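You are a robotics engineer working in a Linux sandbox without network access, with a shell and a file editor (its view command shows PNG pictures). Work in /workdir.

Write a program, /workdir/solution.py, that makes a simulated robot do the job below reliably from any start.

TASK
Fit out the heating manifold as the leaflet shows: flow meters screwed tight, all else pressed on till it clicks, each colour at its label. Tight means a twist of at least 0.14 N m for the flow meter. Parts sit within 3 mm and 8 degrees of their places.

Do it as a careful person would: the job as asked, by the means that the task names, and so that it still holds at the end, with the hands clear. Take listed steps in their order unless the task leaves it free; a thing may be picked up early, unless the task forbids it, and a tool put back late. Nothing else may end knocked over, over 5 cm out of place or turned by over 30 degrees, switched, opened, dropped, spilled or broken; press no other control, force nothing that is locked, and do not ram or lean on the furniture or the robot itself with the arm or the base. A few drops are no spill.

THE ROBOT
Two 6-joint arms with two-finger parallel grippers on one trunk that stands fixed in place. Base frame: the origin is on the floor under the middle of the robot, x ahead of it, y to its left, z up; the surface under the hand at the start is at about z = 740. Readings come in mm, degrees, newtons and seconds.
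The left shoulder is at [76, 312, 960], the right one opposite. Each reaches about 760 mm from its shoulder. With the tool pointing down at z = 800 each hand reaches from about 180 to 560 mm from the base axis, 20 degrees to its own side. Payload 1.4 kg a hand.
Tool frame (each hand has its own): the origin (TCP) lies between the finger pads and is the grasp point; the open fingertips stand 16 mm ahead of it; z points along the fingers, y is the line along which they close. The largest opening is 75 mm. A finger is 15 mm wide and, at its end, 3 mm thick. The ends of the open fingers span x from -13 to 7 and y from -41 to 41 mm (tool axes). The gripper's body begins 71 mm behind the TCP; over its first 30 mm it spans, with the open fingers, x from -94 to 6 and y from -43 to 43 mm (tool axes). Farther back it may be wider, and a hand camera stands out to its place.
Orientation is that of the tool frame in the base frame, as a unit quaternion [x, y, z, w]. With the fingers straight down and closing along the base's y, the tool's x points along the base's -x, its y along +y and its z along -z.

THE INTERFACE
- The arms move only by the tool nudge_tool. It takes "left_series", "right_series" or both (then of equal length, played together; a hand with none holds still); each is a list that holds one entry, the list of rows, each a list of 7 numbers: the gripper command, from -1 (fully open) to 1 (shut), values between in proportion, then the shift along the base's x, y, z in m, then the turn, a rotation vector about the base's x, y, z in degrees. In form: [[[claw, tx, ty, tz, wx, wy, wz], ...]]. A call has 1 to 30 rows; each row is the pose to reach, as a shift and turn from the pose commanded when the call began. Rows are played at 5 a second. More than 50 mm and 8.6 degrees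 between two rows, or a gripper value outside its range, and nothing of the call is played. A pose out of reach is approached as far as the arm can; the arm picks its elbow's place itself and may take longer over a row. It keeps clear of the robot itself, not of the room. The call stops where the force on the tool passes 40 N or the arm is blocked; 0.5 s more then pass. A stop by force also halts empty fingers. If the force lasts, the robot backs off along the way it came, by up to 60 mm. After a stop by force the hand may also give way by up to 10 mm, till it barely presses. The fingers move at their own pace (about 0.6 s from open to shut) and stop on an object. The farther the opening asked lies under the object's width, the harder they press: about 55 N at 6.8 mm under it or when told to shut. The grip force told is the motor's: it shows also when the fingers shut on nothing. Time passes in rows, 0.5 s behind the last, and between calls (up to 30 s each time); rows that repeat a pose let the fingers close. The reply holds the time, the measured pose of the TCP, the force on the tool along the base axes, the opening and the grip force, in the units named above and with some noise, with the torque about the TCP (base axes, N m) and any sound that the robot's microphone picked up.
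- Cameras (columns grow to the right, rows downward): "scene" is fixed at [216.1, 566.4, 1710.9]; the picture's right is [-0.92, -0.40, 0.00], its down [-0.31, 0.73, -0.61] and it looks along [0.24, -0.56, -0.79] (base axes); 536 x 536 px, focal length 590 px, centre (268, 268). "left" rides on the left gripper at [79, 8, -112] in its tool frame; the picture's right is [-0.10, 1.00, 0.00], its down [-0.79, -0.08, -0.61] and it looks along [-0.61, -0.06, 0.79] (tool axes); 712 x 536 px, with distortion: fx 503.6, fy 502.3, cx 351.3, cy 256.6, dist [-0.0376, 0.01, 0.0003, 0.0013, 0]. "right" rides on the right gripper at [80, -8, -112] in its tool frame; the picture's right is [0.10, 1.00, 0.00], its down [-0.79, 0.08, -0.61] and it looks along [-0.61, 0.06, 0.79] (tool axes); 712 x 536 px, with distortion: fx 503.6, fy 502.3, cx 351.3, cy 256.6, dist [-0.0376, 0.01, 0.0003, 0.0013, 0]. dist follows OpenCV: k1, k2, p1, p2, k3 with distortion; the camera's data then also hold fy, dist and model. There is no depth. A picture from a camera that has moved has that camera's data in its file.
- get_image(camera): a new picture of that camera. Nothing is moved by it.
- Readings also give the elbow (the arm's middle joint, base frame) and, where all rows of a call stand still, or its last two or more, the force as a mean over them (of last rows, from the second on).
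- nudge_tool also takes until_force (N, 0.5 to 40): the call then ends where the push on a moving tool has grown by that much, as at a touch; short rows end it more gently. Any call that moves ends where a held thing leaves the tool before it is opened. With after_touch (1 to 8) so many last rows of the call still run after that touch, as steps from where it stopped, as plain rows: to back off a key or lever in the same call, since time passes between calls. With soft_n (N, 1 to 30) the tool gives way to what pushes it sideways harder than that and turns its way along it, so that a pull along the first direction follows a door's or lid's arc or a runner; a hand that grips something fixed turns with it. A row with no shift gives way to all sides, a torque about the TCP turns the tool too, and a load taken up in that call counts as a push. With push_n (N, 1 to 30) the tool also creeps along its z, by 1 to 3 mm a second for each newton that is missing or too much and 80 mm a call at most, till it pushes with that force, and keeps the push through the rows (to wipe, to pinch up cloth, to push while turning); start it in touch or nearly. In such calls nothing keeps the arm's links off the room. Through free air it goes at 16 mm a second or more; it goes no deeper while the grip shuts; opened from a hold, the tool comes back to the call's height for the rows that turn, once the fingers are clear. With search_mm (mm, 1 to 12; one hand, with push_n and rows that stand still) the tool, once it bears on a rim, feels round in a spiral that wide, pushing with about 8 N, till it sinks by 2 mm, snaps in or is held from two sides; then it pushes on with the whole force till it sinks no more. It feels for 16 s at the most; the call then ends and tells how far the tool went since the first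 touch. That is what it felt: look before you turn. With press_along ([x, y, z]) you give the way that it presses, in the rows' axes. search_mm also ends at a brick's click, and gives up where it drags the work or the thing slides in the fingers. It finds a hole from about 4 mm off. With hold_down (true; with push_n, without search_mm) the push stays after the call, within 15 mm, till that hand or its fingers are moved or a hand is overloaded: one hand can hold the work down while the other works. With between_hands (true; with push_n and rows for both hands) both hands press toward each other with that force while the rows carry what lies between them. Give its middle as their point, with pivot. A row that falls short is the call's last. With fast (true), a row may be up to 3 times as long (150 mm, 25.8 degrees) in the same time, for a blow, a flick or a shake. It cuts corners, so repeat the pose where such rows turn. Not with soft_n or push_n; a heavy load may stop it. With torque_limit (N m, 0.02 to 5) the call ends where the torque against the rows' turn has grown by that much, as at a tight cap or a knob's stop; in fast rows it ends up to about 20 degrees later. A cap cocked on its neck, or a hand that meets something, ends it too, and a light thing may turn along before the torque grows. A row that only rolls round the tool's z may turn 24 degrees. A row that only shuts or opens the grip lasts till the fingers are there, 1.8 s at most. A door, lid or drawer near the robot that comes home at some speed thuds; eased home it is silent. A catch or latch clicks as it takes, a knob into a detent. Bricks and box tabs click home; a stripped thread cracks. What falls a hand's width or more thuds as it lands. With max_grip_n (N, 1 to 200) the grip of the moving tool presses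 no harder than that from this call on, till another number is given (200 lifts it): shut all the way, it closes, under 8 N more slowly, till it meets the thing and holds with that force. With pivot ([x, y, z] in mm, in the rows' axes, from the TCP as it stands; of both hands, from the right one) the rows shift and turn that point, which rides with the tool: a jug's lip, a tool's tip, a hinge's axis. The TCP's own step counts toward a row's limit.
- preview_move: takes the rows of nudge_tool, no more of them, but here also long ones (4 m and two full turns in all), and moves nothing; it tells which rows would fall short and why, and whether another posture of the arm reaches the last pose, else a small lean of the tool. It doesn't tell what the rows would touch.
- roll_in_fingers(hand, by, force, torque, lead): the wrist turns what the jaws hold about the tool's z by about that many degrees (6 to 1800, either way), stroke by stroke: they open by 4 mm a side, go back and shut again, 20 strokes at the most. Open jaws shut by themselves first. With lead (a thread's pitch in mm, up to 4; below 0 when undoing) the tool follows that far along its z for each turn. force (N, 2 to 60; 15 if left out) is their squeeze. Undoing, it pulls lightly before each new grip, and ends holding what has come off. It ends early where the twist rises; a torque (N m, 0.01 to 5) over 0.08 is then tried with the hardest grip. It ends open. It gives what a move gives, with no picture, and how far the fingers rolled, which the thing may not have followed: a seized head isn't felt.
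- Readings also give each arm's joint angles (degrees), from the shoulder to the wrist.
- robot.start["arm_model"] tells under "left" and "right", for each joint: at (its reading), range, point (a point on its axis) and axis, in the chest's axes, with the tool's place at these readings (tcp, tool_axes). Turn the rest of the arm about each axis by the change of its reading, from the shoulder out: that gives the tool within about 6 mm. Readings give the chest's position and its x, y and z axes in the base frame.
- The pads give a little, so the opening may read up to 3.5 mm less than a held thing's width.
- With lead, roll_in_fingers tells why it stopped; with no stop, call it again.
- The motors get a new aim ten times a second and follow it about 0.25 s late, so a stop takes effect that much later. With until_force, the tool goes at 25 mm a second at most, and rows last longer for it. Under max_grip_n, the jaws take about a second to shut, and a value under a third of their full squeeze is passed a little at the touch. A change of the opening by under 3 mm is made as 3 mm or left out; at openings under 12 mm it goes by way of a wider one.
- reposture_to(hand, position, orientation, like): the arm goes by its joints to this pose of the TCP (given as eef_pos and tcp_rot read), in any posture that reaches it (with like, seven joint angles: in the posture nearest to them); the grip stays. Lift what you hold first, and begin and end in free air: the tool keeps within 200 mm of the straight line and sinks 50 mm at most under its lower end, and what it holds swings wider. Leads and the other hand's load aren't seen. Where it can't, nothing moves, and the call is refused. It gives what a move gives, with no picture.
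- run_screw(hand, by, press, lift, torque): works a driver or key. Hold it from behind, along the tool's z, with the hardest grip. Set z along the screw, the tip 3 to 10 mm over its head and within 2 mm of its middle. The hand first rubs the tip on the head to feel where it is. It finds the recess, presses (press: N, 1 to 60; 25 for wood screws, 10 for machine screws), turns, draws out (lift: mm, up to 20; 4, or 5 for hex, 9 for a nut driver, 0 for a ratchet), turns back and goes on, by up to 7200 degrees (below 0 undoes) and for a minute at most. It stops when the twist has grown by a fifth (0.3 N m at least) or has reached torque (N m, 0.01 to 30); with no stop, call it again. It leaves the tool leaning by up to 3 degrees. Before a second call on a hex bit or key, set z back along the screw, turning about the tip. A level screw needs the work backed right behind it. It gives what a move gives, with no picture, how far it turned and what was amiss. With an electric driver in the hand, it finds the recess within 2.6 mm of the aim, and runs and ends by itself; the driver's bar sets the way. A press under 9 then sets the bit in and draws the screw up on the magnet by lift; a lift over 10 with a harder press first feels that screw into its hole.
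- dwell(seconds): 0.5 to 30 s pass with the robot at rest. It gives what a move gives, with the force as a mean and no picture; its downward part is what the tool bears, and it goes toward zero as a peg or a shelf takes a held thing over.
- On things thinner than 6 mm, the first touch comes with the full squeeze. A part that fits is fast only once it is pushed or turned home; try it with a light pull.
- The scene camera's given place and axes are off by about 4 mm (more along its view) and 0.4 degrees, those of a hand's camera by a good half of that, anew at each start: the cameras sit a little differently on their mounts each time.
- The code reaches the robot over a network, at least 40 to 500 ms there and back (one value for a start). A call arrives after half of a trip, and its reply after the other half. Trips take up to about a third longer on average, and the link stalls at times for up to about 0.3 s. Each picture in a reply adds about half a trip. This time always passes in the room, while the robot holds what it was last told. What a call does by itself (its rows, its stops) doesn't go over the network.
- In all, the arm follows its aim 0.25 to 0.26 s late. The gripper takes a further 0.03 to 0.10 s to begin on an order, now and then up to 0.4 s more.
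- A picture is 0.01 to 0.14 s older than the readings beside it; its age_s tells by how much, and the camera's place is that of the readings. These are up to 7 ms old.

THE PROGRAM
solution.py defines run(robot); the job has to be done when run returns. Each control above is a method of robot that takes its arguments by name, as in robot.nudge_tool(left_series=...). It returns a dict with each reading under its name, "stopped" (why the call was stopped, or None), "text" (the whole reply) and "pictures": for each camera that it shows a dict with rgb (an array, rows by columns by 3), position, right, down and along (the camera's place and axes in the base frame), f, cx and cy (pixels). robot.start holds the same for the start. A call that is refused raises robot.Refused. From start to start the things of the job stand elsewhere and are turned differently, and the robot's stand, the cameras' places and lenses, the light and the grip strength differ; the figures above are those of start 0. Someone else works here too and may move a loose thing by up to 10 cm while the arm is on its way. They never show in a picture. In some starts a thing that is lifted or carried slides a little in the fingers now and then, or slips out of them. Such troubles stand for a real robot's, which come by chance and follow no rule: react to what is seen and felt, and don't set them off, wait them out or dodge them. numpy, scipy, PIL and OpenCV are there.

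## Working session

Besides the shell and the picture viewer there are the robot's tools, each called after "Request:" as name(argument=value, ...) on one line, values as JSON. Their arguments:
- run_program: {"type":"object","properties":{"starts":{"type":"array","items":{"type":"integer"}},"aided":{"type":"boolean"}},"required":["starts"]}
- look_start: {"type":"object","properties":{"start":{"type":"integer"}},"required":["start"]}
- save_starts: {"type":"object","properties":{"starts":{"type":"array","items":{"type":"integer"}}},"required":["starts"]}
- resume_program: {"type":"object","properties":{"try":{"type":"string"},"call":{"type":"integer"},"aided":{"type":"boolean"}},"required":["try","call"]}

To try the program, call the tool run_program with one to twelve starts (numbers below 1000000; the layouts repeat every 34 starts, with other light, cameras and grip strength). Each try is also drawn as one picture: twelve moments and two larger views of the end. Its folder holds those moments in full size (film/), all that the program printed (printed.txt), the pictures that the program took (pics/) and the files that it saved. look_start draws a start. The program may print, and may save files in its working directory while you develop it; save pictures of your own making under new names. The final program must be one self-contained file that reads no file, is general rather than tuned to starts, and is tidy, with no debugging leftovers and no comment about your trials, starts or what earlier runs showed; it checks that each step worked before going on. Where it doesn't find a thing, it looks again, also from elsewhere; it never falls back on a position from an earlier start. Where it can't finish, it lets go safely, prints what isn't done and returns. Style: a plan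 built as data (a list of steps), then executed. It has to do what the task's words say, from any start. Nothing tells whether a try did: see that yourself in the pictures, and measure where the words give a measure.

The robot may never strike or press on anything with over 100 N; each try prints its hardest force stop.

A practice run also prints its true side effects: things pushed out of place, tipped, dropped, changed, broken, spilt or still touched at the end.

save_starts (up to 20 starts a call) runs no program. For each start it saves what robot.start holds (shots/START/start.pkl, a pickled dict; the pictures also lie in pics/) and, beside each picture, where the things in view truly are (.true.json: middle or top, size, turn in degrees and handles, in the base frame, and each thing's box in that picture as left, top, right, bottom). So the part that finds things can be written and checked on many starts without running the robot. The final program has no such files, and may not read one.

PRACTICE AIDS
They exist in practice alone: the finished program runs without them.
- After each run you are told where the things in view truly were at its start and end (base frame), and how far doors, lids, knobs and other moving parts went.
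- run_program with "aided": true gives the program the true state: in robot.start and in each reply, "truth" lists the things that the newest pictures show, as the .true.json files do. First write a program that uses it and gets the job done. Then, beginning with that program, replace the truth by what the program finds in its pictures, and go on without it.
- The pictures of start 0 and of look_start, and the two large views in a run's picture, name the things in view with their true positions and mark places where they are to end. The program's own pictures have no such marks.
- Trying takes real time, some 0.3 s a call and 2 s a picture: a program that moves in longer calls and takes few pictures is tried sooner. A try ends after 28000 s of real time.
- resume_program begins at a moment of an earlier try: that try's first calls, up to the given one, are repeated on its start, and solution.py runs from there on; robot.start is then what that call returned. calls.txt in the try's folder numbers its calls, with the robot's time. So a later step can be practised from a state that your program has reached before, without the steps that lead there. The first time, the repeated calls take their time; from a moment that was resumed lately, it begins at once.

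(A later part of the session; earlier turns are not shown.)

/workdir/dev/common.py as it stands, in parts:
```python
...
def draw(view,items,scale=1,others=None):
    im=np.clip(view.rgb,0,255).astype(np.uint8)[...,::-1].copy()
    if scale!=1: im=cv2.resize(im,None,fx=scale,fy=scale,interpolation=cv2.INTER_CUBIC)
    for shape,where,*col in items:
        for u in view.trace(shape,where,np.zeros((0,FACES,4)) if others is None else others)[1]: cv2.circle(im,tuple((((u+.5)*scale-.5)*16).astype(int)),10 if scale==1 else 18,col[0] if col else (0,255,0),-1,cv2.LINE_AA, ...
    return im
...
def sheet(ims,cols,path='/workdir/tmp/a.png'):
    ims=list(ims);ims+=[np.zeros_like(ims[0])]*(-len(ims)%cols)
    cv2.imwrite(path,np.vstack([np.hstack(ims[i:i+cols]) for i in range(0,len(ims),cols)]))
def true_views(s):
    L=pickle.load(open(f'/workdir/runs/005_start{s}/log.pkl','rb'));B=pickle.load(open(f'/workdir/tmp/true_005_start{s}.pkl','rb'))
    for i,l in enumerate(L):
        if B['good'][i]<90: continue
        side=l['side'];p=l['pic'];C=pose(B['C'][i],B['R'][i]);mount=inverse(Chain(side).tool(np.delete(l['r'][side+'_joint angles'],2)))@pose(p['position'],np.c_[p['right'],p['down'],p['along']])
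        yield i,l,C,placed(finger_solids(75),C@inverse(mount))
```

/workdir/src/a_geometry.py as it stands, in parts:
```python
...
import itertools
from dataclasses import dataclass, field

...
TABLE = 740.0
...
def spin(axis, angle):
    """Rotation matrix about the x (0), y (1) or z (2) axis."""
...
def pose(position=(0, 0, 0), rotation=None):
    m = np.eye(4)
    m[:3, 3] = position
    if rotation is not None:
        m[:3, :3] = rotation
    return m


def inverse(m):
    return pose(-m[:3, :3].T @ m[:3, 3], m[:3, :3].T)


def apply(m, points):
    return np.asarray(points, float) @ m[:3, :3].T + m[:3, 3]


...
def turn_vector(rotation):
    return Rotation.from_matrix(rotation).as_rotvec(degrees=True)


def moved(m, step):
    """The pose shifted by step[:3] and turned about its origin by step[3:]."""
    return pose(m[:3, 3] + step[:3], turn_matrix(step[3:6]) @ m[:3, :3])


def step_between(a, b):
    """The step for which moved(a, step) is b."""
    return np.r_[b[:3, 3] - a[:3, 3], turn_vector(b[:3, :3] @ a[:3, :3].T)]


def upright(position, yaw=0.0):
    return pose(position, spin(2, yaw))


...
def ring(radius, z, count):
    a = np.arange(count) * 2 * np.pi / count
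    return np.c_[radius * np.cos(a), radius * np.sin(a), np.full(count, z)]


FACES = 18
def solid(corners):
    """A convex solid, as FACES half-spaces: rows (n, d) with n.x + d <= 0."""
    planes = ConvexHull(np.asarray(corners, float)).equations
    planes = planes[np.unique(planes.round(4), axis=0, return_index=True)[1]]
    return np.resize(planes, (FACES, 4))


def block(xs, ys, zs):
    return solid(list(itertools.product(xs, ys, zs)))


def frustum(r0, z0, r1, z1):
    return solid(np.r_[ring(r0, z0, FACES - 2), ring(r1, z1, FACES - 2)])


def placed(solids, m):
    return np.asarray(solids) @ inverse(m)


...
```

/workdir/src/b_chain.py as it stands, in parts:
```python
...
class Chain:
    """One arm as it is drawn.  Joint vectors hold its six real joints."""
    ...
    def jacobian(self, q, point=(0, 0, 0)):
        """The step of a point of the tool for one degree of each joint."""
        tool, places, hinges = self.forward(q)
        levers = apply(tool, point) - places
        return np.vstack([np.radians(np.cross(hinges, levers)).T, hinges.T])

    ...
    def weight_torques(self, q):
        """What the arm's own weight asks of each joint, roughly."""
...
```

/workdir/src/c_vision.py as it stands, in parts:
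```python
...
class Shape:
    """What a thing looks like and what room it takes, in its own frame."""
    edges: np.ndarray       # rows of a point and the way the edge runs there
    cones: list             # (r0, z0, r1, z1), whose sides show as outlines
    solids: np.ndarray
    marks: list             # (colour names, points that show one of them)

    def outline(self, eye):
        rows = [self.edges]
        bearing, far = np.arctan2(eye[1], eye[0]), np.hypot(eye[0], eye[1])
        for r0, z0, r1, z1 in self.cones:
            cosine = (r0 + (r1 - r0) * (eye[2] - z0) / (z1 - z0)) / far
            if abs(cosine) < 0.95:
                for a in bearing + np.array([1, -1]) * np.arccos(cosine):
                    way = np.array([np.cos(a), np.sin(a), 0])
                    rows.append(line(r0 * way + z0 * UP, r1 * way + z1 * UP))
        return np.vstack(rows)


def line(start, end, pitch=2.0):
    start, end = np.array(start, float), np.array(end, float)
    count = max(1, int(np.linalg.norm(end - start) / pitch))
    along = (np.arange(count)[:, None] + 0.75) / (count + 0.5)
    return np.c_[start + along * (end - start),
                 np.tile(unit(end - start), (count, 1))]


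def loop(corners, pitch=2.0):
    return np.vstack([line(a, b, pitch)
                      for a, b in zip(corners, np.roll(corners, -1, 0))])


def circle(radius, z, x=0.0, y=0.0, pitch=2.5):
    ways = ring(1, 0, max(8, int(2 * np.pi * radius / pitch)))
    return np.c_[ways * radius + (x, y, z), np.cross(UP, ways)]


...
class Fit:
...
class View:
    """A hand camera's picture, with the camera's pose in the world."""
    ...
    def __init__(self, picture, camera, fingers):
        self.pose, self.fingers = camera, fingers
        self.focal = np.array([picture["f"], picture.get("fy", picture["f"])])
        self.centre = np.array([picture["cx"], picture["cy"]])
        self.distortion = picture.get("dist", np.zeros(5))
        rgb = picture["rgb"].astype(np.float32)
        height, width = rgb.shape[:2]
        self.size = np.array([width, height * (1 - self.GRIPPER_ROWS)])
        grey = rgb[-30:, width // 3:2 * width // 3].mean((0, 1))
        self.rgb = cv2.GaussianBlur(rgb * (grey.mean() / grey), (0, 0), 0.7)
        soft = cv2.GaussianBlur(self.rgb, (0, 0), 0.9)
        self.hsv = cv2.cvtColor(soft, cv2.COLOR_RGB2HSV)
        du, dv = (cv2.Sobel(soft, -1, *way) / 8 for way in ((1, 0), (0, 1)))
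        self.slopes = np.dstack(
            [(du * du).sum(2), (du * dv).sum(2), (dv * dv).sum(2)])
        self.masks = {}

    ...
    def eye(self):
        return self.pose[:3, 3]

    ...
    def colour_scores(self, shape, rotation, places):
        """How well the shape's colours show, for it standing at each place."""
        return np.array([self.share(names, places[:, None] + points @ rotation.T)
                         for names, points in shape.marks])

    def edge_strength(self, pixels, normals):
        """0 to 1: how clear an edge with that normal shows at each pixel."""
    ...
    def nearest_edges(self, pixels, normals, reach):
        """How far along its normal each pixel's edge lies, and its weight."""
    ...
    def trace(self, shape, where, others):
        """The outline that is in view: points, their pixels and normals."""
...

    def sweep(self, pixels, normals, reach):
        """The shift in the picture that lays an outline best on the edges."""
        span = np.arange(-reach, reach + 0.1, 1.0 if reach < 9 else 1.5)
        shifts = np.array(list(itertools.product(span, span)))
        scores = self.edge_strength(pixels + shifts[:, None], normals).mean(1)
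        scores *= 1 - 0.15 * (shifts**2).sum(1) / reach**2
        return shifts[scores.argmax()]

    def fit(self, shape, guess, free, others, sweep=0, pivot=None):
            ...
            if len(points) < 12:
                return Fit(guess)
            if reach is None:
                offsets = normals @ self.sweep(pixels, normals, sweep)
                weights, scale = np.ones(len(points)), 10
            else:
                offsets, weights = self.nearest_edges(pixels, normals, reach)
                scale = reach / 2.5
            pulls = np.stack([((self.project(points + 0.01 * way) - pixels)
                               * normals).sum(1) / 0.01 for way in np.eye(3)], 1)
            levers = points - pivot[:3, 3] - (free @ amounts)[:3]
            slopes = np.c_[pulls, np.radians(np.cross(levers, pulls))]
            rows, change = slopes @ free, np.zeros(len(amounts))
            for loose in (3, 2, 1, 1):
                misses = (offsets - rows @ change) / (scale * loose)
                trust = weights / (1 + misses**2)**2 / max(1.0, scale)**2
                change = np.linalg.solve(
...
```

View /workdir/tmp/a.png

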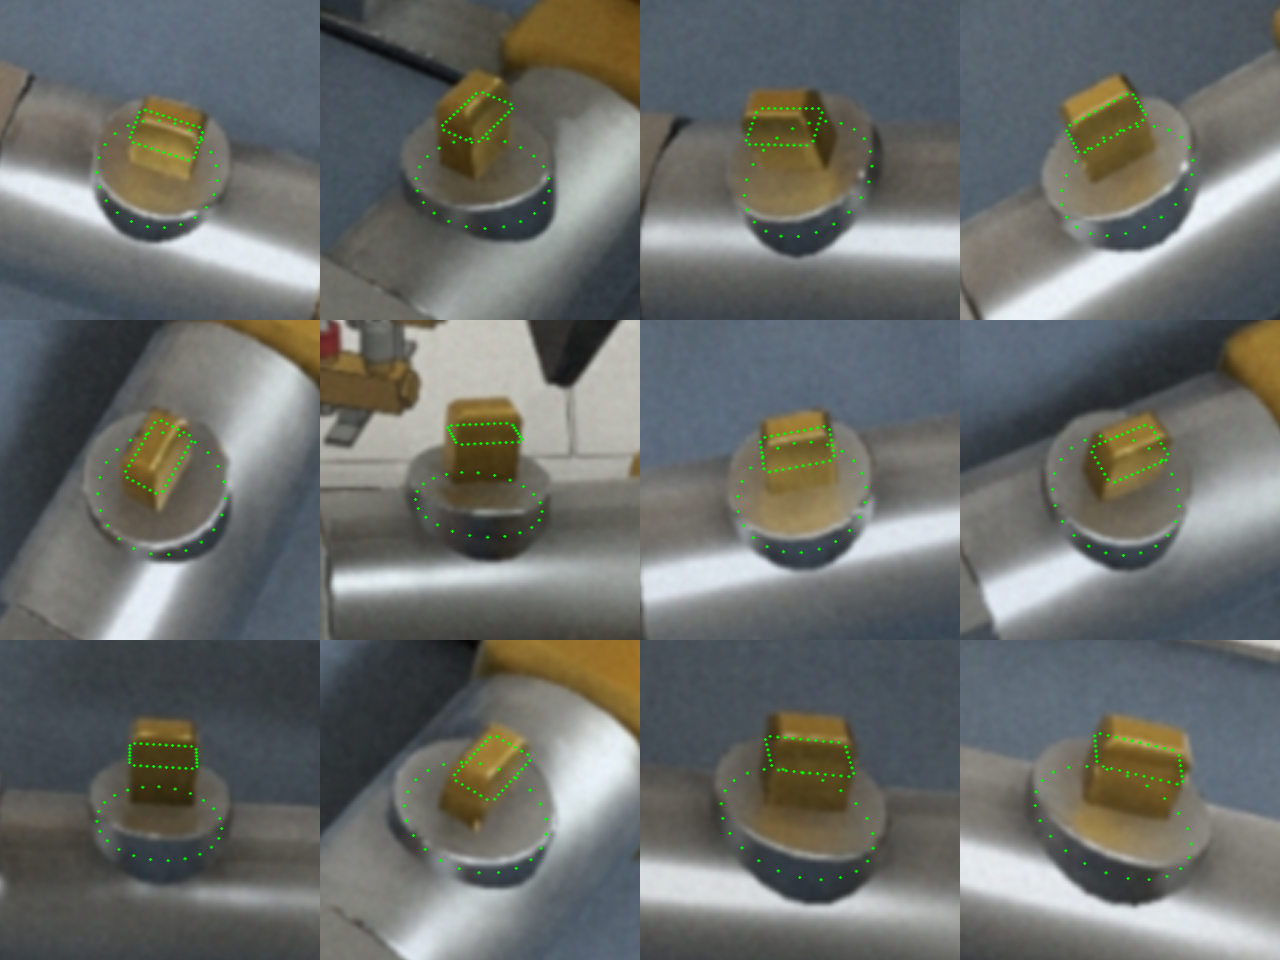

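```bash
cd /workdir && cat > src/d_things.py <<'E'


# ------------------------------------------------------------ the gripper

# a finger's sections: z in the tool frame, x from, x to, thickness
FINGER = [(17, -5, 6.5, 2.5), (0, -20, 7, 6.5), (-20, -39, 7, 14),
          (-40, -62, 7, 26), (-50, -88, 7, 31), (-64, -88, 7, 31)]
WIDEST = 75.0


def finger_solids(gap):
    return np.array([
        solid([(x, side * (gap / 2 + y), z) for z, x0, x1, thick in pair
               for x in (x0, x1) for y in (0, thick)])
        for side in (1, -1) for pair in zip(FINGER, FINGER[1:])])


@lru_cache
def hand_cloud(gap):
    """Points on the fingers, the gripper's body, the wrist and the camera."""
    sections = np.array(FINGER[::-1], float)
    points = []
    for z in np.r_[17:-42:-4.5, -50, -64]:
        x0, x1, thick = (np.interp(z, sections[:, 0], sections[:, i])
                         for i in (1, 2, 3))
        points += [(x, side * (gap / 2 + y), z) for side in (1, -1)
                   for x in np.linspace(x0, x1, 3 + int((x1 - x0) / 9))
                   for y in (0, thick)]
    points += list(itertools.product(
        np.linspace(-94, 7, 8), np.linspace(-47, 47, 9), (-62, -90)))
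    points += list(itertools.product(
        np.linspace(54, 104, 5), np.linspace(-32, 32, 6), (-92, -116, -142)))
    return np.vstack([points] + [ring(34, z, 12) + (-44, 0, 0)
                                 for z in range(-105, -210, -25)])


# ------------------------------------------------------------ the manifold

# The world's origin lies under the manifold, midway between its four circuits.
FLOW_X, RETURN_X = -50.0, 50.0
FLOW_TOP, RETURN_TOP = 815.5, 851.0         # the rims of the sockets
CIRCUITS = (82.5, 27.5, -27.5, -82.5)
STEM_Y, GAUGE_Y, VENT_Y = 202.5, 142.5, -137.5
BARS = {"red": (FLOW_X, FLOW_TOP), "blue": (RETURN_X, RETURN_TOP)}
ROOM_COLOURS = ("green", "yellow", "purple", "orange")


def label_corners(x, top, y, width, height):
    return np.array([(x - 18.6, y + a * width / 2, top - 31 + b * height / 2)
                     for a, b in ((1, 1), (-1, 1), (-1, -1), (1, -1))])


def label_spots(corners):
    """Points on a label, clear of its lettering."""
    middle = corners.mean(0)
    return middle + 0.8 * (loop(corners, 9)[:, :3] - middle)


ROOM_LABELS = [label_corners(RETURN_X, RETURN_TOP, y, 44.2, 22.2)
               for y in CIRCUITS]


def manifold_shape():
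    edges = [loop(corners, 4) for corners in ROOM_LABELS]
    marks = [(ROOM_COLOURS, label_spots(corners)) for corners in ROOM_LABELS]
    solids = []
    for colour, (x, top) in BARS.items():
        corners = label_corners(x, top, GAUGE_Y, 46.2, 16.4)
        edges.append(loop(corners, 4))
        marks.append(((colour,), label_spots(corners)))
        marks.append((("brass",), line((x, -150, top - 13), (x, 160, top - 13), 25)[:, :3]))
        sockets = [(GAUGE_Y, 10, 5.6), (VENT_Y, 13, 8.8)]
        sockets += [(y, 13.3, 9.4) if x == FLOW_X else (y, 14.5, 0) for y in CIRCUITS]
        for y, outer, inner in sockets:
            rim = top if inner else top - 1.5
            edges += [circle(r, rim, x, y, 4) for r in (outer, inner) if r]
            solids.append(placed(frustum(outer, top - 14, outer, rim - 0.3), pose((x, y, 0))))
        edges.append(circle(10.5, top - 10.5, x, STEM_Y, 4))
        solids += [
            block((x - 18, x + 18), (-172, 175), (top - 49, top - 14)),
            block((x - 15, x + 15), (175, 250), (top - 47, top - 15)),
            block((x - 3, x + 3), (STEM_Y - 5, STEM_Y + 5), (top - 15, top + 1.5))]
    return Shape(np.vstack(edges), [], np.array(solids), marks)


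MANIFOLD = manifold_shape()
NOTHING = np.zeros((0, FACES, 4))


# --------------------------------------------------------------- the parts

@dataclass(eq=False)
class Kind:
    """One kind of part.  Its frame has the origin at its foot and z up."""
    name: str
    shape: Shape
    colours: tuple          # what it comes in; shown by the mark that has them
    radius: float
    height: float
    stands: float           # the height of its foot where it is laid out


def turned_shape(cones, circles, marks):
    return Shape(np.vstack([circle(*c) for c in circles]), cones,
                 np.array([frustum(*c) for c in cones]), marks)


def handle_shape():
    hub = [(-7.3, -9.2), (7.3, -9.2), (7.3, 9.2), (-7.3, 9.2)]
    wing = [(9.2, 6.1), (27.5, 11.1), (27.5, 22), (18.7, 22), (9.2, 16.2)]
    edges = [loop([(x, y, z) for x, y in hub]) for z in (0, 16.9)]
    edges += [line((x, y, 0), (x, y, 16.9)) for x, y in hub]
    solids = [block((-7.3, 7.3), (-9.2, 9.2), (0, 16.9))]
    for side in (1, -1):
        faces = [[(x, side * y, z) for y, z in wing] for x in (-3, 3)]
        edges += [line(a, b) for face in faces for a, b in zip(face, face[1:])]
        edges.append(line(faces[0][2], faces[1][2]))
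        solids.append(solid(faces[0] + faces[1]))
    return Shape(np.vstack(edges), [], np.array(solids),
                 [(tuple(BARS), ring(5.5, 17, 8))])


METER = Kind("flow meter", turned_shape(
    [(8, 0, 8, 11.5), (12.7, 11.5, 12.7, 26.8), (7.9, 26.8, 7.9, 58)],
    [(8, 0), (12.7, 11.5), (7.9, 26.8)],
    [(("pink",), ring(3, 52, 6)), (("black",), ring(5, 19, 6))]),
    (), 12.7, 60, TABLE + 7)
COLLAR = Kind("lock collar", turned_shape(
    [(17, 0.3, 17, 21.2)], [(17, 0.3), (17, 21.2), (8.5, 21.2)],
    [(("red",), ring(14, 21, 12))]),
    (), 17, 21, TABLE)
HEAD = Kind("valve head", turned_shape(
    [(19.1, 0, 19.1, 12), (20.9, 12, 20.9, 47.6), (20.9, 47.6, 17.9, 51.7)],
    [(19.1, 0), (20.9, 12), (20.9, 15.3), (20.9, 19.4), (17.9, 51.7), (8, 51.7)],
    [(ROOM_COLOURS, ring(14, 52, 10)), (("white",), ring(4, 52, 6))]),
    ROOM_COLOURS, 21, 52, TABLE)
GAUGE = Kind("thermometer", turned_shape(
    [(4.5, 0, 4.5, 11.8), (20, 11.8, 20, 23.8)],
    [(4.5, 0), (20, 11.8), (20, 23.8), (17.1, 25)],
    [(tuple(BARS), ring(19, 22, 12)), (("white",), ring(11, 25, 10))]),
    tuple(BARS), 20, 25, TABLE + 7)
HANDLE = Kind("wing handle", handle_shape(), tuple(BARS), 28, 23, TABLE)
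VENT = Kind("air vent", turned_shape(
    [(8, 0, 8, 11.7), (15.9, 11.7, 15.9, 45.2), (15.9, 45.2, 12.9, 49.2),
     (4.8, 49.2, 4.8, 56.4)],
    [(8, 0), (15.9, 11.7), (12.9, 49.2), (4.8, 49.2), (4.8, 56.4)],
    [(("black",), ring(2, 54, 5)), (("grey",), ring(10.5, 49, 10))]),
    (), 16, 57, TABLE + 7)
E
sed -i 's/^from dataclasses import dataclass, field/from dataclasses import dataclass, field\nfrom functools import lru_cache/' src/a_geometry.py
cat > src/e_calibration.py <<'E'


# ------------------------------------------------------------- calibration

class Calibration:
    """Where an arm truly is, learnt from its pictures of the manifold.

    The unknowns are each joint's offset, its give under load and its play,
    the arm's place in the world, and the camera's seat on the hand."""

    EXPECTED = np.r_[np.zeros(6), 0.04, 0.04, 0.025, 0.3, 0.3, 0.33,
                     0.16, 0, 0, 0, 0.1, 0.02, np.zeros(12)]
    SPREAD = np.r_[0.6, 0.6, 0.6, 3, 3, 3, 0.01, 0.012, 0.012, 0.06, 0.06, 0.06,
                   0.05, 0.01, 0.01, 0.03, 0.05, 0.03,
                   60, 60, 10, 1.5, 1.5, 4, 1.5, 1.5, 1.5, 0.25, 0.25, 0.25]
    USUAL_LOAD = np.array([0, 8, 5, 0, 0, 0])
    PLAY_LOAD = np.array([0.22, 1, 1, 0.12, 0.1, 0.1])
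    SCATTER = np.array([0.45, 0.45, 0.45, 0.09, 0.09, 0.09])

    def __init__(self, chain):
        self.chain = chain
        self.values = self.EXPECTED.copy()
        self.covariance = np.diag(self.SPREAD**2)
        self.root = pose(chain.root + (-530, 80, 0))
        self.sights = []

    @property
    def base(self):
        return moved(self.root, self.values[18:24]) @ pose(-self.chain.root)

    def terms(self, q, lag):
        load = self.chain.weight_torques(q) + Chain.STIFFNESS * lag
        return np.hstack([np.eye(6), np.diag(load - self.USUAL_LOAD),
                          np.diag(np.tanh(load / self.PLAY_LOAD))])

    def errors(self, q, lag):
        """True joint angles less read ones, when they trail the aim by lag."""
        return self.terms(q, lag) @ self.values[:18]

    def camera(self, q, terms, mount):
        """The camera's pose, and the step it takes with each unknown."""
        links, base = q + terms @ self.values[:18], self.base
        seat = moved(mount, self.values[24:])
        tool = base @ self.chain.tool(links)
        camera = tool @ seat
        lever = camera[:3, 3] - self.root[:3, 3] - self.values[18:21]
        by_base = np.eye(6)
        by_base[:3, 3:] = np.radians(np.cross(np.eye(3), lever)).T
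        by_joint = np.kron(np.eye(2), base[:3, :3]) @ self.chain.jacobian(links, seat[:3, 3])
        return camera, np.hstack([by_joint @ terms, by_base,
                                  np.kron(np.eye(2), tool[:3, :3])])

    def doubt(self, q, terms, mount):
        """How far the camera may be off, as columns of steps."""
        slopes = self.camera(q, terms, mount)[1]
        return np.linalg.cholesky(slopes @ self.covariance @ slopes.T
                                  + np.diag(self.SCATTER**2))

    def learn(self, q, terms, mount, camera, information):
        """Takes in a picture that was found to be taken from that pose."""
        weight = np.linalg.solve(
            np.eye(6) + information * self.SCATTER**2, information)
        self.sights.append((q, terms, mount, camera, weight))
        for _ in range(4):
            normal = np.diag(self.SPREAD**-2)
            pull = normal @ (self.EXPECTED - self.values)
            for *reading, camera, weight in self.sights:
                expected, slopes = self.camera(*reading)
                miss = step_between(expected, camera)
                if len(self.sights) > 4:
                    weight = weight / (1 + miss @ weight @ miss / 30)
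                normal = normal + slopes.T @ weight @ slopes
                pull = pull + slopes.T @ weight @ miss
            self.covariance = np.linalg.inv(normal)
            self.values = self.values + self.covariance @ pull


def peaks(scores, places, least, apart, most):
    """The indices of the best places, no two of them close together."""
    found, scores = [], scores.copy()
    while len(found) < most and scores.max(initial=0) >= least:
        found.append(scores.argmax())
        scores[np.linalg.norm(places - places[found[-1]], axis=1) < apart] = 0
    return found


def grid(xs, ys, zs):
    return np.stack(np.meshgrid(xs, ys, zs), -1).reshape(-1, 3).astype(float)


def find_manifold(view, doubt, others):
    """The manifold as the view shows it, or None."""
    middle = np.array([0, 0, FLOW_TOP]) - view.eye
    sway = doubt[:3] + np.radians(np.cross(doubt[3:].T, middle)).T
    reach = 2.5 * np.linalg.norm(sway, 2)
    guesses = [(np.eye(4), doubt, int(np.clip(2 * reach, 6, 24)))]
    if reach > 14:
        span = np.arange(-1, 1.01, 5 / min(reach, 130)) * min(reach, 130)
        places = grid(span, span, (-20, 0, 20))
        for yaw in (-6, 0, 6):
            scores = view.colour_scores(MANIFOLD, spin(2, yaw), places).sum(0)
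            guesses += [(upright(places[i], yaw), doubt, 20)
                        for i in peaks(scores, places, 1.5, 30, 2)]
    best, most = None, 0
    for guess, free, sweep in guesses:
        fit = view.fit(MANIFOLD, guess, 1.5 * free, others, sweep, view.eye)
        if sweep > 12 and fit.count:
            fit = view.fit(MANIFOLD, fit.pose, 1.5 * free, others, 8, view.eye)
        if fit.support > 0.5 and fit.support**3 * fit.count > most and fit.count > 60:
            best, most = fit, fit.support**3 * fit.count
    return best
E
cat > dev/testcal.py <<'E'
exec(open('/workdir/dev/common.py').read())
import time
for s in map(int,sys.argv[1:]):
  D=list(true_views(s));M0=None
  for side,order in(('left',[26,25,18,28,10,30,24,35,4,23,16]),('right',[57,56,55,64,67,80,81,53,79,58,62])):
    cal=Calibration(Chain(side));c=cal.chain
    if side=='right': cal.root=pose(c.root+(last.base@pose(last.chain.root))[:3,3]-last.chain.root)
    R={}
    for i,l,C,F in D:
        if l['side']!=side: continue
        p=l['pic'];q=np.delete(l['r'][side+'_joint angles'],2);R[i]=(q,cal.terms(q,q-l['cmd']),inverse(c.tool(q))@pose(p['position'],np.c_[p['right'],p['down'],p['along']])),p,C
    for i in order:
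        if i not in R: continue
        t=time.time();rd,p,C=R[i];cam=cal.camera(*rd)[0];v=View(p,cam,placed(finger_solids(75),cam@inverse(rd[2])))
        f=find_manifold(v,cal.doubt(*rd),NOTHING)
        if f is None: print(s,i,'lost');continue
        seen=inverse(f.pose)@cam;cal.learn(*rd,seen,f.information)
        if M0 is None: M0=C@inverse(seen);print('manifold',apply(M0,[0,0,820]),turn_vector(M0[:3,:3]))
        E=np.array([apply(M0@cal.camera(*r[0])[0],[0,-30,170])-apply(r[2],[0,-30,170]) for r in R.values()])
        print(s,i,'sup %.2f n %d'%(f.support,f.count),'pred err',step_between(cam,seen),'vs BA',step_between(M0@seen,C),'all rms',np.sqrt((E**2).mean(0)),'%.1fs'%(time.time()-t))
    last=cal
E
python dev/testcal.py 0 1 3
```

```text
manifold [534.86 -77.29 819.75] [-0.00 -0.18  0.08]
0 26 sup 0.76 n 216 pred err [ 1.94  2.92 -0.83  0.95  2.28 -2.51] vs BA [ 0.00  0.00 -0.00  0.00 -0.00 -0.00] all rms [2.55 1.54 0.91] 0.7s
0 25 sup 0.80 n 303 pred err [ 2.47  0.03  0.79  0.37  0.14 -0.02] vs BA [-0.17 -0.09 -0.38  0.01 -0.09 -0.03] all rms [0.81 0.85 0.46] 0.1s
0 18 sup 0.78 n 426 pred err [ 0.03 -0.02  0.32 -0.03 -0.05  0.06] vs BA [ 0.11 -0.14 -0.28  0.00 -0.04 -0.01] all rms [0.97 1.05 0.57] 0.1s
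0 28 sup 0.81 n 305 pred err [ 0.11  0.08  0.72 -0.09  0.09  0.04] vs BA [-0.14 -0.35 -0.47  0.01 -0.09  0.02] all rms [0.98 0.83 0.41] 0.1s
0 10 sup 0.80 n 316 pred err [-0.44  0.56  0.18  0.07 -0.04  0.09] vs BA [-0.40 -0.33  0.09  0.05 -0.07  0.02] all rms [0.73 0.69 0.39] 0.1s
0 30 sup 0.77 n 190 pred err [ 1.01  0.72  0.56 -0.05  0.01  0.10] vs BA [-0.30 -0.41 -0.79  0.03 -0.19  0.02] all rms [0.70 0.62 0.48] 0.1s
0 24 sup 0.80 n 424 pred err [-0.88 -0.28 -0.23  0.01  0.02 -0.11] vs BA [-0.11 -0.26 -0.68 -0.01 -0.12 -0.01] all rms [0.41 0.55 0.51] 0.1s
0 35 sup 0.80 n 291 pred err [ 0.14  0.34  0.17  0.02 -0.06  0.01] vs BA [-0.34 -0.45 -0.63  0.04 -0.11  0.01] all rms [0.39 0.57 0.49] 0.1s
0 4 sup 0.76 n 412 pred err [ 0.30  0.54 -0.41  0.08 -0.10  0.04] vs BA [ 0.29 -0.12  0.58  0.03  0.04 -0.03] all rms [0.32 0.53 0.40] 0.1s
0 23 sup 0.82 n 182 pred err [-0.03 -0.05  0.47 -0.05  0.06 -0.06] vs BA [-0.16 -0.36 -0.56  0.01 -0.14  0.03] all rms [0.33 0.48 0.42] 0.1s
0 16 sup 0.71 n 213 pred err [-0.10  0.41 -0.16 -0.10 -0.00  0.07] vs BA [ 0.37 -0.53 -0.33  0.03 -0.04 -0.01] all rms [0.32 0.49 0.40] 0.1s
0 57 sup 0.79 n 417 pred err [-6.51  2.39  3.09 -1.60 -2.42  1.78] vs BA [-0.56 -0.08 -0.64 -0.02 -0.16 -0.06] all rms [2.27 1.84 1.90] 0.8s
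0 56 sup 0.79 n 383 pred err [-1.23  0.68 -0.96  0.25  0.25  0.11] vs BA [-0.80  0.17 -1.10 -0.05 -0.27 -0.06] all rms [2.26 1.66 1.13] 0.1s
0 55 sup 0.73 n 359 pred err [-0.95  1.49 -0.72  0.13 -0.04  0.01] vs BA [-0.59 -0.44 -0.28 -0.02 -0.14 -0.05] all rms [1.13 1.38 0.86] 0.1s
0 64 sup 0.81 n 443 pred err [ 0.12 -1.25 -0.68 -0.18 -0.22 -0.02] vs BA [-0.12 -0.25 -0.80  0.01 -0.12 -0.01] all rms [0.87 1.54 1.18] 0.1s
0 67 sup 0.83 n 302 pred err [ 1.11 -2.27 -0.09  0.09 -0.04 -0.30] vs BA [-0.10 -0.23 -1.00  0.02 -0.18 -0.01] all rms [0.43 0.78 0.74] 0.1s
0 80 sup 0.81 n 392 pred err [ 0.23  0.08 -0.10  0.01  0.03  0.01] vs BA [-0.57 -0.08 -0.68 -0.04 -0.20 -0.03] all rms [0.43 0.75 0.69] 0.1s
0 81 sup 0.80 n 382 pred err [-0.54  0.73 -0.98 -0.04  0.08 -0.06] vs BA [-0.50 -0.31 -0.89  0.01 -0.20  0.01] all rms [0.40 0.59 0.73] 0.1s
0 53 sup 0.82 n 340 pred err [-0.34  0.13  0.06  0.02  0.06  0.11] vs BA [-0.72 -0.09 -0.51 -0.05 -0.24 -0.04] all rms [0.31 0.61 0.68] 0.1s
0 79 sup 0.80 n 283 pred err [ 0.07  0.04 -0.45 -0.07 -0.04 -0.08] vs BA [-0.34 -0.38 -0.48 -0.01 -0.17  0.01] all rms [0.34 0.58 0.64] 0.1s
0 58 sup 0.82 n 303 pred err [0.19 0.20 0.12 0.17 0.01 0.06] vs BA [-0.19  0.08 -1.00 -0.01 -0.18 -0.06] all rms [0.34 0.61 0.60] 0.1s
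0 62 sup 0.86 n 173 pred err [ 0.01 -0.20  0.38 -0.03 -0.04 -0.01] vs BA [ 0.02  0.23 -0.90  0.01 -0.13 -0.09] all rms [0.34 0.59 0.68] 0.1s
manifold [533.78 -79.08 820.31] [ 0.35 -0.45  0.33]
1 26 sup 0.78 n 231 pred err [-5.54 -7.21 -2.69 -0.25 -0.15  2.09] vs BA [ 0.00  0.00  0.00 -0.00 -0.00 -0.00] all rms [1.80 2.47 1.06] 0.6s
1 25 sup 0.79 n 372 pred err [-1.43  0.27  0.45  0.13 -0.04 -0.03] vs BA [ 0.17  0.28 -0.93 -0.08 -0.13 -0.05] all rms [1.26 1.46 1.15] 0.1s
1 18 sup 0.76 n 415 pred err [-0.30  0.31  0.74  0.06  0.07  0.02] vs BA [-0.02  0.09 -0.49 -0.03 -0.09 -0.02] all rms [1.02 1.53 0.99] 0.1s
1 28 sup 0.80 n 326 pred err [ 0.54  0.75 -0.11 -0.07 -0.02  0.01] vs BA [-0.13  0.31 -0.88 -0.08 -0.14 -0.03] all rms [0.92 1.44 0.87] 0.1s
1 10 sup 0.78 n 305 pred err [-0.15 -0.53 -0.40  0.01  0.02  0.06] vs BA [-0.33 -0.21 -0.59  0.02 -0.13  0.02] all rms [0.94 1.56 0.65] 0.1s
1 30 sup 0.80 n 196 pred err [ 1.23  1.59  0.32  0.06 -0.11  0.09] vs BA [-0.41  0.65 -0.96 -0.11 -0.24 -0.08] all rms [0.74 0.96 0.65] 0.1s
1 24 sup 0.79 n 415 pred err [ 0.13  0.82 -0.16  0.06 -0.02  0.11] vs BA [ 0.16  0.54 -0.97 -0.10 -0.16 -0.06] all rms [0.81 0.80 0.70] 0.1s
1 35 sup 0.78 n 325 pred err [-0.37  0.27 -0.17 -0.03 -0.10 -0.05] vs BA [-0.23  0.58 -1.12 -0.06 -0.17 -0.05] all rms [0.80 0.77 0.71] 0.1s
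1 4 sup 0.76 n 447 pred err [-0.63 -1.53 -0.30  0.10 -0.06 -0.10] vs BA [-0.44  0.06 -0.55 -0.03 -0.13 -0.03] all rms [0.84 0.58 0.65] 0.1s
1 23 sup 0.82 n 169 pred err [-0.28 -0.66  0.38 -0.07  0.01 -0.11] vs BA [ 0.26  0.21 -0.62 -0.09 -0.08 -0.04] all rms [0.72 0.48 0.69] 0.1s
1 16 sup 0.72 n 222 pred err [ 0.40  0.17  0.10 -0.03  0.02  0.03] vs BA [ 0.44 -0.21 -0.65 -0.05 -0.03 -0.05] all rms [0.64 0.47 0.67] 0.1s
1 57 sup 0.77 n 413 pred err [-7.05 11.74  3.49  3.32 -1.76 -3.66] vs BA [-0.76  1.15 -0.39 -0.14 -0.17 -0.12] all rms [5.52 2.09 3.01] 0.8s
1 56 sup 0.79 n 418 pred err [ 0.48  0.46 -0.00 -0.35 -0.19 -0.26] vs BA [-0.75  1.31 -0.64 -0.11 -0.20 -0.12] all rms [1.97 1.74 1.33] 0.1s
1 55 sup 0.72 n 356 pred err [-0.71  1.64 -0.44  0.05 -0.02 -0.02] vs BA [-0.72  0.61  0.46 -0.12 -0.06 -0.09] all rms [1.18 1.16 1.04] 0.1s
1 64 sup 0.78 n 450 pred err [ 0.11 -1.61 -0.69 -0.11 -0.26 -0.01] vs BA [ 0.16  0.89 -0.80 -0.09 -0.13 -0.07] all rms [1.36 1.02 1.45] 0.1s
1 67 sup 0.82 n 351 pred err [-0.16 -1.28  0.03  0.12  0.02 -0.04] vs BA [-0.21  1.02 -0.68 -0.10 -0.17 -0.08] all rms [1.27 0.63 1.18] 0.1s
1 80 sup 0.79 n 384 pred err [-0.54 -0.09 -0.50 -0.07  0.07 -0.07] vs BA [-0.79  0.83 -0.73 -0.07 -0.23 -0.06] all rms [1.21 0.70 0.93] 0.1s
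1 81 sup 0.78 n 374 pred err [-0.27 -0.45 -1.98 -0.03  0.04 -0.14] vs BA [-0.30  0.34 -1.02 -0.05 -0.21 -0.02] all rms [1.23 1.05 1.10] 0.1s
1 53 sup 0.77 n 352 pred err [-0.04  0.00  0.34 -0.06  0.04  0.08] vs BA [-0.90  1.15 -0.26 -0.13 -0.20 -0.12] all rms [1.20 1.05 1.09] 0.1s
1 79 sup 0.79 n 272 pred err [-0.76  0.39 -0.39 -0.01  0.04 -0.02] vs BA [-0.73  0.77 -0.37 -0.10 -0.22 -0.08] all rms [1.20 1.10 0.95] 0.1s
1 58 sup 0.81 n 300 pred err [ 0.11 -0.28 -0.52  0.09  0.08  0.01] vs BA [-0.62  1.22 -0.58 -0.09 -0.19 -0.12] all rms [1.17 1.11 0.67] 0.1s
1 62 sup 0.82 n 153 pred err [-0.36  0.15  0.25  0.03 -0.04  0.07] vs BA [-0.35  1.46 -0.34 -0.15 -0.15 -0.13] all rms [1.18 1.07 0.75] 0.1s
3 26 lost
3 25 lost
3 18 lost
manifold [535.17 -76.82 824.20] [ 0.86 -0.29 -0.03]
3 28 sup 0.81 n 363 pred err [-6.02 -6.02 -1.70 -4.16  0.80  3.80] vs BA [ 0.00  0.00  0.00 -0.00  0.00 -0.00] all rms [3.57 1.67 2.14] 0.7s
3 10 sup 0.79 n 321 pred err [-2.20 -0.98 -1.06  0.21 -0.03  0.19] vs BA [-0.18  0.37 -0.06 -0.07 -0.03  0.00] all rms [1.13 1.24 0.74] 0.1s
3 30 sup 0.79 n 216 pred err [ 0.19  0.83  0.45  0.06  0.01 -0.04] vs BA [-0.28  0.07 -0.34 -0.06 -0.09 -0.04] all rms [1.36 0.93 0.72] 0.1s
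3 24 sup 0.78 n 413 pred err [ 0.27 -0.67  1.00 -0.07 -0.10  0.08] vs BA [ 0.03 -0.04 -0.26 -0.06 -0.01 -0.03] all rms [1.74 0.95 0.45] 0.1s
3 35 sup 0.80 n 346 pred err [-0.19  0.90 -0.21  0.04 -0.06  0.01] vs BA [-0.38 -0.11  0.23  0.00  0.00 -0.01] all rms [1.50 0.77 0.70] 0.1s
3 4 sup 0.78 n 457 pred err [-0.49  0.36 -0.38  0.03 -0.13  0.03] vs BA [ 0.17  0.36 -0.05 -0.02 -0.04 -0.03] all rms [1.39 0.78 0.71] 0.1s
3 23 sup 0.84 n 185 pred err [ 0.76  0.37  0.59 -0.02 -0.10  0.09] vs BA [ 0.63  0.27 -0.46 -0.09  0.02 -0.07] all rms [1.08 0.74 0.42] 0.1s
3 16 sup 0.69 n 341 pred err [ 0.90 -0.57 -0.11 -0.18 -0.01  0.02] vs BA [ 0.59  0.43 -0.14  0.02  0.03 -0.06] all rms [0.77 0.67 0.43] 0.1s
3 57 sup 0.78 n 418 pred err [ 9.11 -9.98  5.68 -1.44  2.74  1.14] vs BA [-0.33 -0.34 -0.02 -0.07 -0.03 -0.07] all rms [2.58 1.54 0.67] 0.7s
3 56 sup 0.77 n 389 pred err [-0.49 -0.00  0.34  0.15  0.17 -0.04] vs BA [-0.29 -0.44 -0.08 -0.05 -0.04 -0.07] all rms [1.67 1.26 0.59] 0.1s
3 55 sup 0.77 n 370 pred err [-0.81 -0.64 -0.42 -0.03  0.03 -0.01] vs BA [-0.08 -0.78  0.69 -0.08  0.04 -0.09] all rms [1.23 1.10 0.58] 0.1s
3 64 sup 0.81 n 428 pred err [ 0.27  0.14 -0.63 -0.02 -0.25 -0.07] vs BA [-0.17 -0.28 -0.00 -0.03  0.02 -0.05] all rms [0.96 0.92 0.72] 0.1s
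3 67 sup 0.83 n 278 pred err [ 0.57  0.29  0.27  0.06  0.01 -0.03] vs BA [-0.12 -0.35 -0.14 -0.04 -0.02 -0.07] all rms [0.93 0.91 0.64] 0.1s
3 80 sup 0.79 n 387 pred err [ 0.57  0.51 -0.11  0.04  0.02 -0.04] vs BA [-0.15 -0.46 -0.02 -0.05 -0.06 -0.04] all rms [0.82 0.80 0.51] 0.1s
3 81 sup 0.82 n 408 pred err [ 1.02  0.60 -0.56 -0.08 -0.01 -0.09] vs BA [-0.32 -0.17 -0.20 -0.02 -0.06  0.01] all rms [0.73 0.63 0.46] 0.1s
3 53 sup 0.81 n 321 pred err [ 0.18 -0.01  0.13 -0.01  0.02 -0.00] vs BA [-0.11 -0.57  0.20 -0.08 -0.04 -0.06] all rms [0.74 0.63 0.46] 0.1s
3 79 sup 0.81 n 301 pred err [-0.16 -0.15  0.52 -0.04  0.00 -0.03] vs BA [ 0.10 -0.67 -0.18 -0.00 -0.05  0.01] all rms [0.72 0.63 0.45] 0.1s
3 58 sup 0.82 n 301 pred err [0.15 0.28 0.17 0.10 0.06 0.01] vs BA [-0.12 -0.30 -0.10 -0.06 -0.02 -0.10] all rms [0.79 0.71 0.45] 0.1s
3 62 sup 0.83 n 158 pred err [-0.53  0.45 -0.19 -0.03 -0.00  0.05] vs BA [-0.10 -0.39 -0.40  0.02 -0.02 -0.11] all rms [0.76 0.76 0.44] 0.1s
```

```bash
cd /workdir && cat > tmp/t7.py <<'E'
exec(open('/workdir/dev/common.py').read())
ims=[]
for i,l,C,F in true_views(3):
    if i not in(26,25): continue
    side=l['side'];cal=Calibration(Chain(side));c=cal.chain
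    p=l['pic'];q=np.delete(l['r'][side+'_joint angles'],2);rd=(q,cal.terms(q,q-l['cmd']),inverse(c.tool(q))@pose(p['position'],np.c_[p['right'],p['down'],p['along']]))
    cam=cal.camera(*rd)[0];v=View(p,cam,placed(finger_solids(75),cam@inverse(rd[2])));d=cal.doubt(*rd)
    span=np.arange(-130,131,5);places=grid(span,span,(-20,0,20));items=[]
    for yaw in(-6,0,6):
        sc=v.colour_scores(MANIFOLD,spin(2,yaw),places)
        for k in peaks(sc.sum(0),places,1.5,30,2):
            g=upright(places[k],yaw);f=v.fit(MANIFOLD,g,1.5*d,NOTHING,20,v.eye);f2=v.fit(MANIFOLD,f.pose,1.5*d,NOTHING,8,v.eye);print(i,yaw,places[k],sc[:,k],round(f.support,2),round(f2.support,2));items.append((sc[:,k].sum(),g,f2.pose))
    b=max(items,key=lambda x:x[0]);ims.append(draw(v,[(MANIFOLD,b[1]),(MANIFOLD,b[2],(255,0,255))]))
sheet(ims,2)
E
python tmp/t7.py
```

```text
25 -6 [ 0.00 10.00  0.00] [0.88 1.00 0.25 0.00 0.42 1.00 0.80 0.42] 0.46 0.47
25 -6 [ 25.00  10.00 -20.00] [0.54 0.93 0.69 0.00 0.33 0.88 0.21 0.67] 0.26 0.26
25 0 [ 30.00  10.00 -20.00] [0.25 0.88 1.00 0.00 0.50 0.66 0.33 0.75] 0.23 0.22
25 0 [ 5.00 20.00  0.00] [0.65 0.96 0.62 0.00 0.42 0.58 0.24 0.50] 0.26 0.25
25 6 [ 45.00   5.00 -20.00] [0.71 0.95 1.00 0.16 0.19 0.33 0.32 0.67] 0.28 0.28
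25 6 [ 45.00  35.00 -20.00] [0.13 0.82 0.96 0.59 0.32 0.42 0.00 0.58] 0.23 0.24
26 -6 [-115.00   90.00    0.00] [1.00 0.96 0.86 0.90 0.00 0.00 0.00 0.00] 0.34 0.34
26 -6 [-100.00   65.00  -20.00] [0.92 0.96 0.91 0.92 0.00 0.00 0.00 0.00] 0.23 0.23
26 0 [ 0.00 20.00  0.00] [0.96 0.83 0.00 0.00 0.47 0.49 0.57 0.42] 0.32 0.32
26 0 [-100.00   70.00  -20.00] [0.74 0.91 0.83 0.80 0.00 0.00 0.00 0.25] 0.16 0.16
26 6 [ 25.00  -5.00 -20.00] [0.66 0.89 0.00 0.00 0.49 0.31 0.50 0.50] 0.28 0.28
26 6 [ 30.00  25.00 -20.00] [0.30 0.80 0.67 0.00 0.50 0.25 0.14 0.55] 0.29 0.28
```

View /workdir/tmp/a.png

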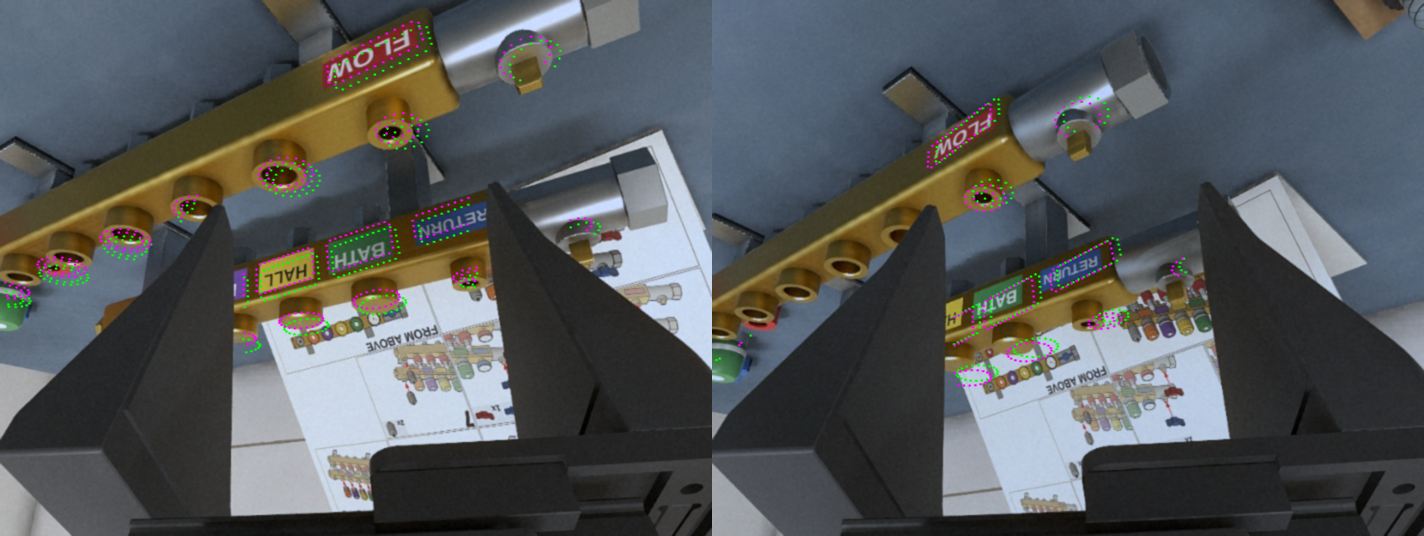

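```bash
cd /workdir && python - <<'E'
import re
s=open('src/c_vision.py').read()
s=s.replace('''        self.rgb = cv2.GaussianBlur(rgb * (grey.mean() / grey), (0, 0), 0.7)
''','''        self.rgb = cv2.GaussianBlur(rgb * (grey.mean() / grey)**0.6, (0, 0), 0.7)
''')
old=s[s.index("    def sweep(self"):s.index("            pulls = np.stack")]
new='''    def sweep(self, pixels, normals, reach, pieces):
        """Shifts each piece of an outline to where it lies best on the edges,
        and tells how far that takes each pixel along its normal."""
        span = np.arange(-reach, reach + 0.1, 1.0 if reach < 9 else 1.5)
        shifts = np.array(list(itertools.product(span, span)))
        strength = self.edge_strength(pixels + shifts[:, None], normals)
        strength *= 1 - 0.15 * (shifts**2).sum(1, keepdims=True) / reach**2
        offsets = np.zeros(len(pixels))
        for piece in np.unique(pieces):
            own = pieces == piece
            offsets[own] = normals[own] @ shifts[strength[:, own].sum(1).argmax()]
        return offsets

    def fit(self, shape, guess, free, others, sweep=0, pivot=None):
        """Lays the shape's outline on the picture's edges.

        free holds the guess's freedoms, as steps about the pivot, and sweep
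        tells by how many pixels it may be off."""
        pivot = pose(guess[:3, 3] if pivot is None else pivot)
        amounts, where = np.zeros(free.shape[1]), guess
        rounds = [("whole", sweep)] * (sweep > 0)
        if sweep > 12:
            rounds += [("pieces", 14), ("pieces", 7)] if shape.piece else [("whole", 6)]
        rounds += [("points", reach) for reach in (4, 3, 2, 1.5, 1.5)]
        for manner, reach in rounds:
            points, pixels, normals = self.trace(shape, where, others)
            if len(points) < 12:
                return Fit(guess)
            if manner == "points":
                offsets, weights = self.nearest_edges(pixels, normals, reach)
            else:
                pieces = np.zeros(len(points))
                if manner == "pieces":
                    pieces = apply(inverse(where), points) // shape.piece @ (50, 1, 0)
                offsets = self.sweep(pixels, normals, reach, pieces)
                weights = np.ones(len(points))
            scale = reach / 2.5
'''
s=s.replace(old,new)
s=s.replace('''    marks: list             # (colour names, points that show one of them)
''','''    marks: list             # (colour names, points that show one of them)
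    piece: tuple = None     # the size of the pieces that a large thing is sought in
''')
open('src/c_vision.py','w').write(s)
s=open('src/d_things.py').read()
s=s.replace("np.array(solids), marks)\n\n\nMANIFOLD","np.array(solids), marks, (100, 55, 1000))\n\n\nMANIFOLD")
open('src/d_things.py','w').write(s)
s=open('src/e_calibration.py').read()
s=s.replace('''        if sweep > 12 and fit.count:
            fit = view.fit(MANIFOLD, fit.pose, 1.5 * free, others, 8, view.eye)
''','''        if sweep > 12 and fit.support > 0.3:
            fit = view.fit(MANIFOLD, fit.pose, 1.5 * free, others, 13, view.eye)
''')
open('src/e_calibration.py','w').write(s)
E
cat > dev/testlock.py <<'E'
exec(open('/workdir/dev/common.py').read())
import time
for s,M0 in((0,pose((534.6,-77.3,0))),(1,pose((533.8,-79,0))),(3,pose((535,-77,0)))):
    out=[]
    for i,l,C,F in true_views(s):
        if i%2: continue
        side=l['side'];cal=Calibration(Chain(side));c=cal.chain;cal.root[:3,3]+=np.random.default_rng(i).uniform(-1,1,3)*[25,90,0]
        p=l['pic'];q=np.delete(l['r'][side+'_joint angles'],2);rd=(q,cal.terms(q,q-l['cmd']),inverse(c.tool(q))@pose(p['position'],np.c_[p['right'],p['down'],p['along']]))
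        cam=cal.camera(*rd)[0];v=View(p,cam,placed(finger_solids(75),cam@inverse(rd[2])));f=find_manifold(v,cal.doubt(*rd),NOTHING)
        n=len(View(p,inverse(M0)@C,placed(F,inverse(M0))).trace(MANIFOLD,np.eye(4),NOTHING)[0])
        if f is None: out.append(f'{i}:lost({n})')
        else:
            e=np.linalg.norm(step_between(M0@inverse(f.pose)@cam,C)[:3]);out.append(f'{i}:{f.support:.2f}'+(f' BAD{e:.0f}({f.count})' if e>7 else ''))
    print(s,' '.join(out))
E
time python dev/testlock.py
```

```text
0 2:0.69 4:0.76 6:lost(73) 8:0.80 10:0.80 12:0.76 14:0.75 16:0.71 18:0.78 20:0.73 22:0.51 BAD76(133) 24:0.81 26:0.76 28:0.81 30:lost(190) 32:0.79 34:0.77 36:0.79 38:0.77 40:0.77 42:0.79 44:0.55 BAD117(160) 46:0.74 48:0.55 BAD17(433) 50:0.54 BAD54(290) 52:0.75 54:0.78 56:0.79 58:0.59 BAD55(361) 62:lost(172) 64:0.81 66:0.81 68:0.82 72:lost(181) 78:0.84 80:0.81 82:0.79 86:0.82 88:lost(137)
1 0:0.74 2:0.53 BAD53(385) 4:0.76 6:lost(60) 8:0.82 10:0.78 12:0.77 14:0.73 BAD8(107) 16:0.72 18:0.76 20:0.80 22:lost(67) 24:0.79 26:0.78 28:0.80 30:0.80 32:0.81 34:0.79 36:0.79 38:0.75 40:0.81 42:0.79 44:0.71 BAD111(270) 46:0.73 48:0.71 50:0.70 52:0.72 54:0.72 56:0.79 58:0.81 60:lost(64) 62:lost(155) 64:0.78 66:0.80 68:0.82 70:lost(66) 72:0.84 74:0.78 76:lost(93) 78:0.80 80:0.79 82:0.78 84:lost(56) 86:0.83 88:0.85
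3 0:0.69 BAD12(342) 2:0.71 BAD10(369) 4:0.78 BAD8(457) 6:lost(63) 8:0.82 BAD8(302) 10:0.80 BAD7(321) 12:0.75 BAD9(437) 14:0.70 BAD14(108) 16:0.69 BAD10(341) 18:0.77 BAD7(410) 20:0.81 BAD10(180) 22:0.79 24:0.78 26:0.77 BAD8(289) 28:0.82 30:lost(216) 32:0.81 34:0.80 36:0.79 38:0.79 40:0.80 BAD8(264) 42:0.78 44:0.56 BAD90(300) 46:0.71 48:0.51 BAD19(411) 50:lost(273) 52:0.60 BAD57(455) 54:lost(303) 56:0.77 58:0.60 BAD57(361) 60:lost(91) 62:0.54 BAD56(239) 64:0.81 66:0.81 68:0.82 72:lost(195) 74:0.66 BAD58(237) 78:0.64 BAD58(321) 80:0.79 82:0.80 86:0.82 88:0.58 BAD91(193)
real	1m23.806s
user	1m25.857s
sys	0m2.608s
```

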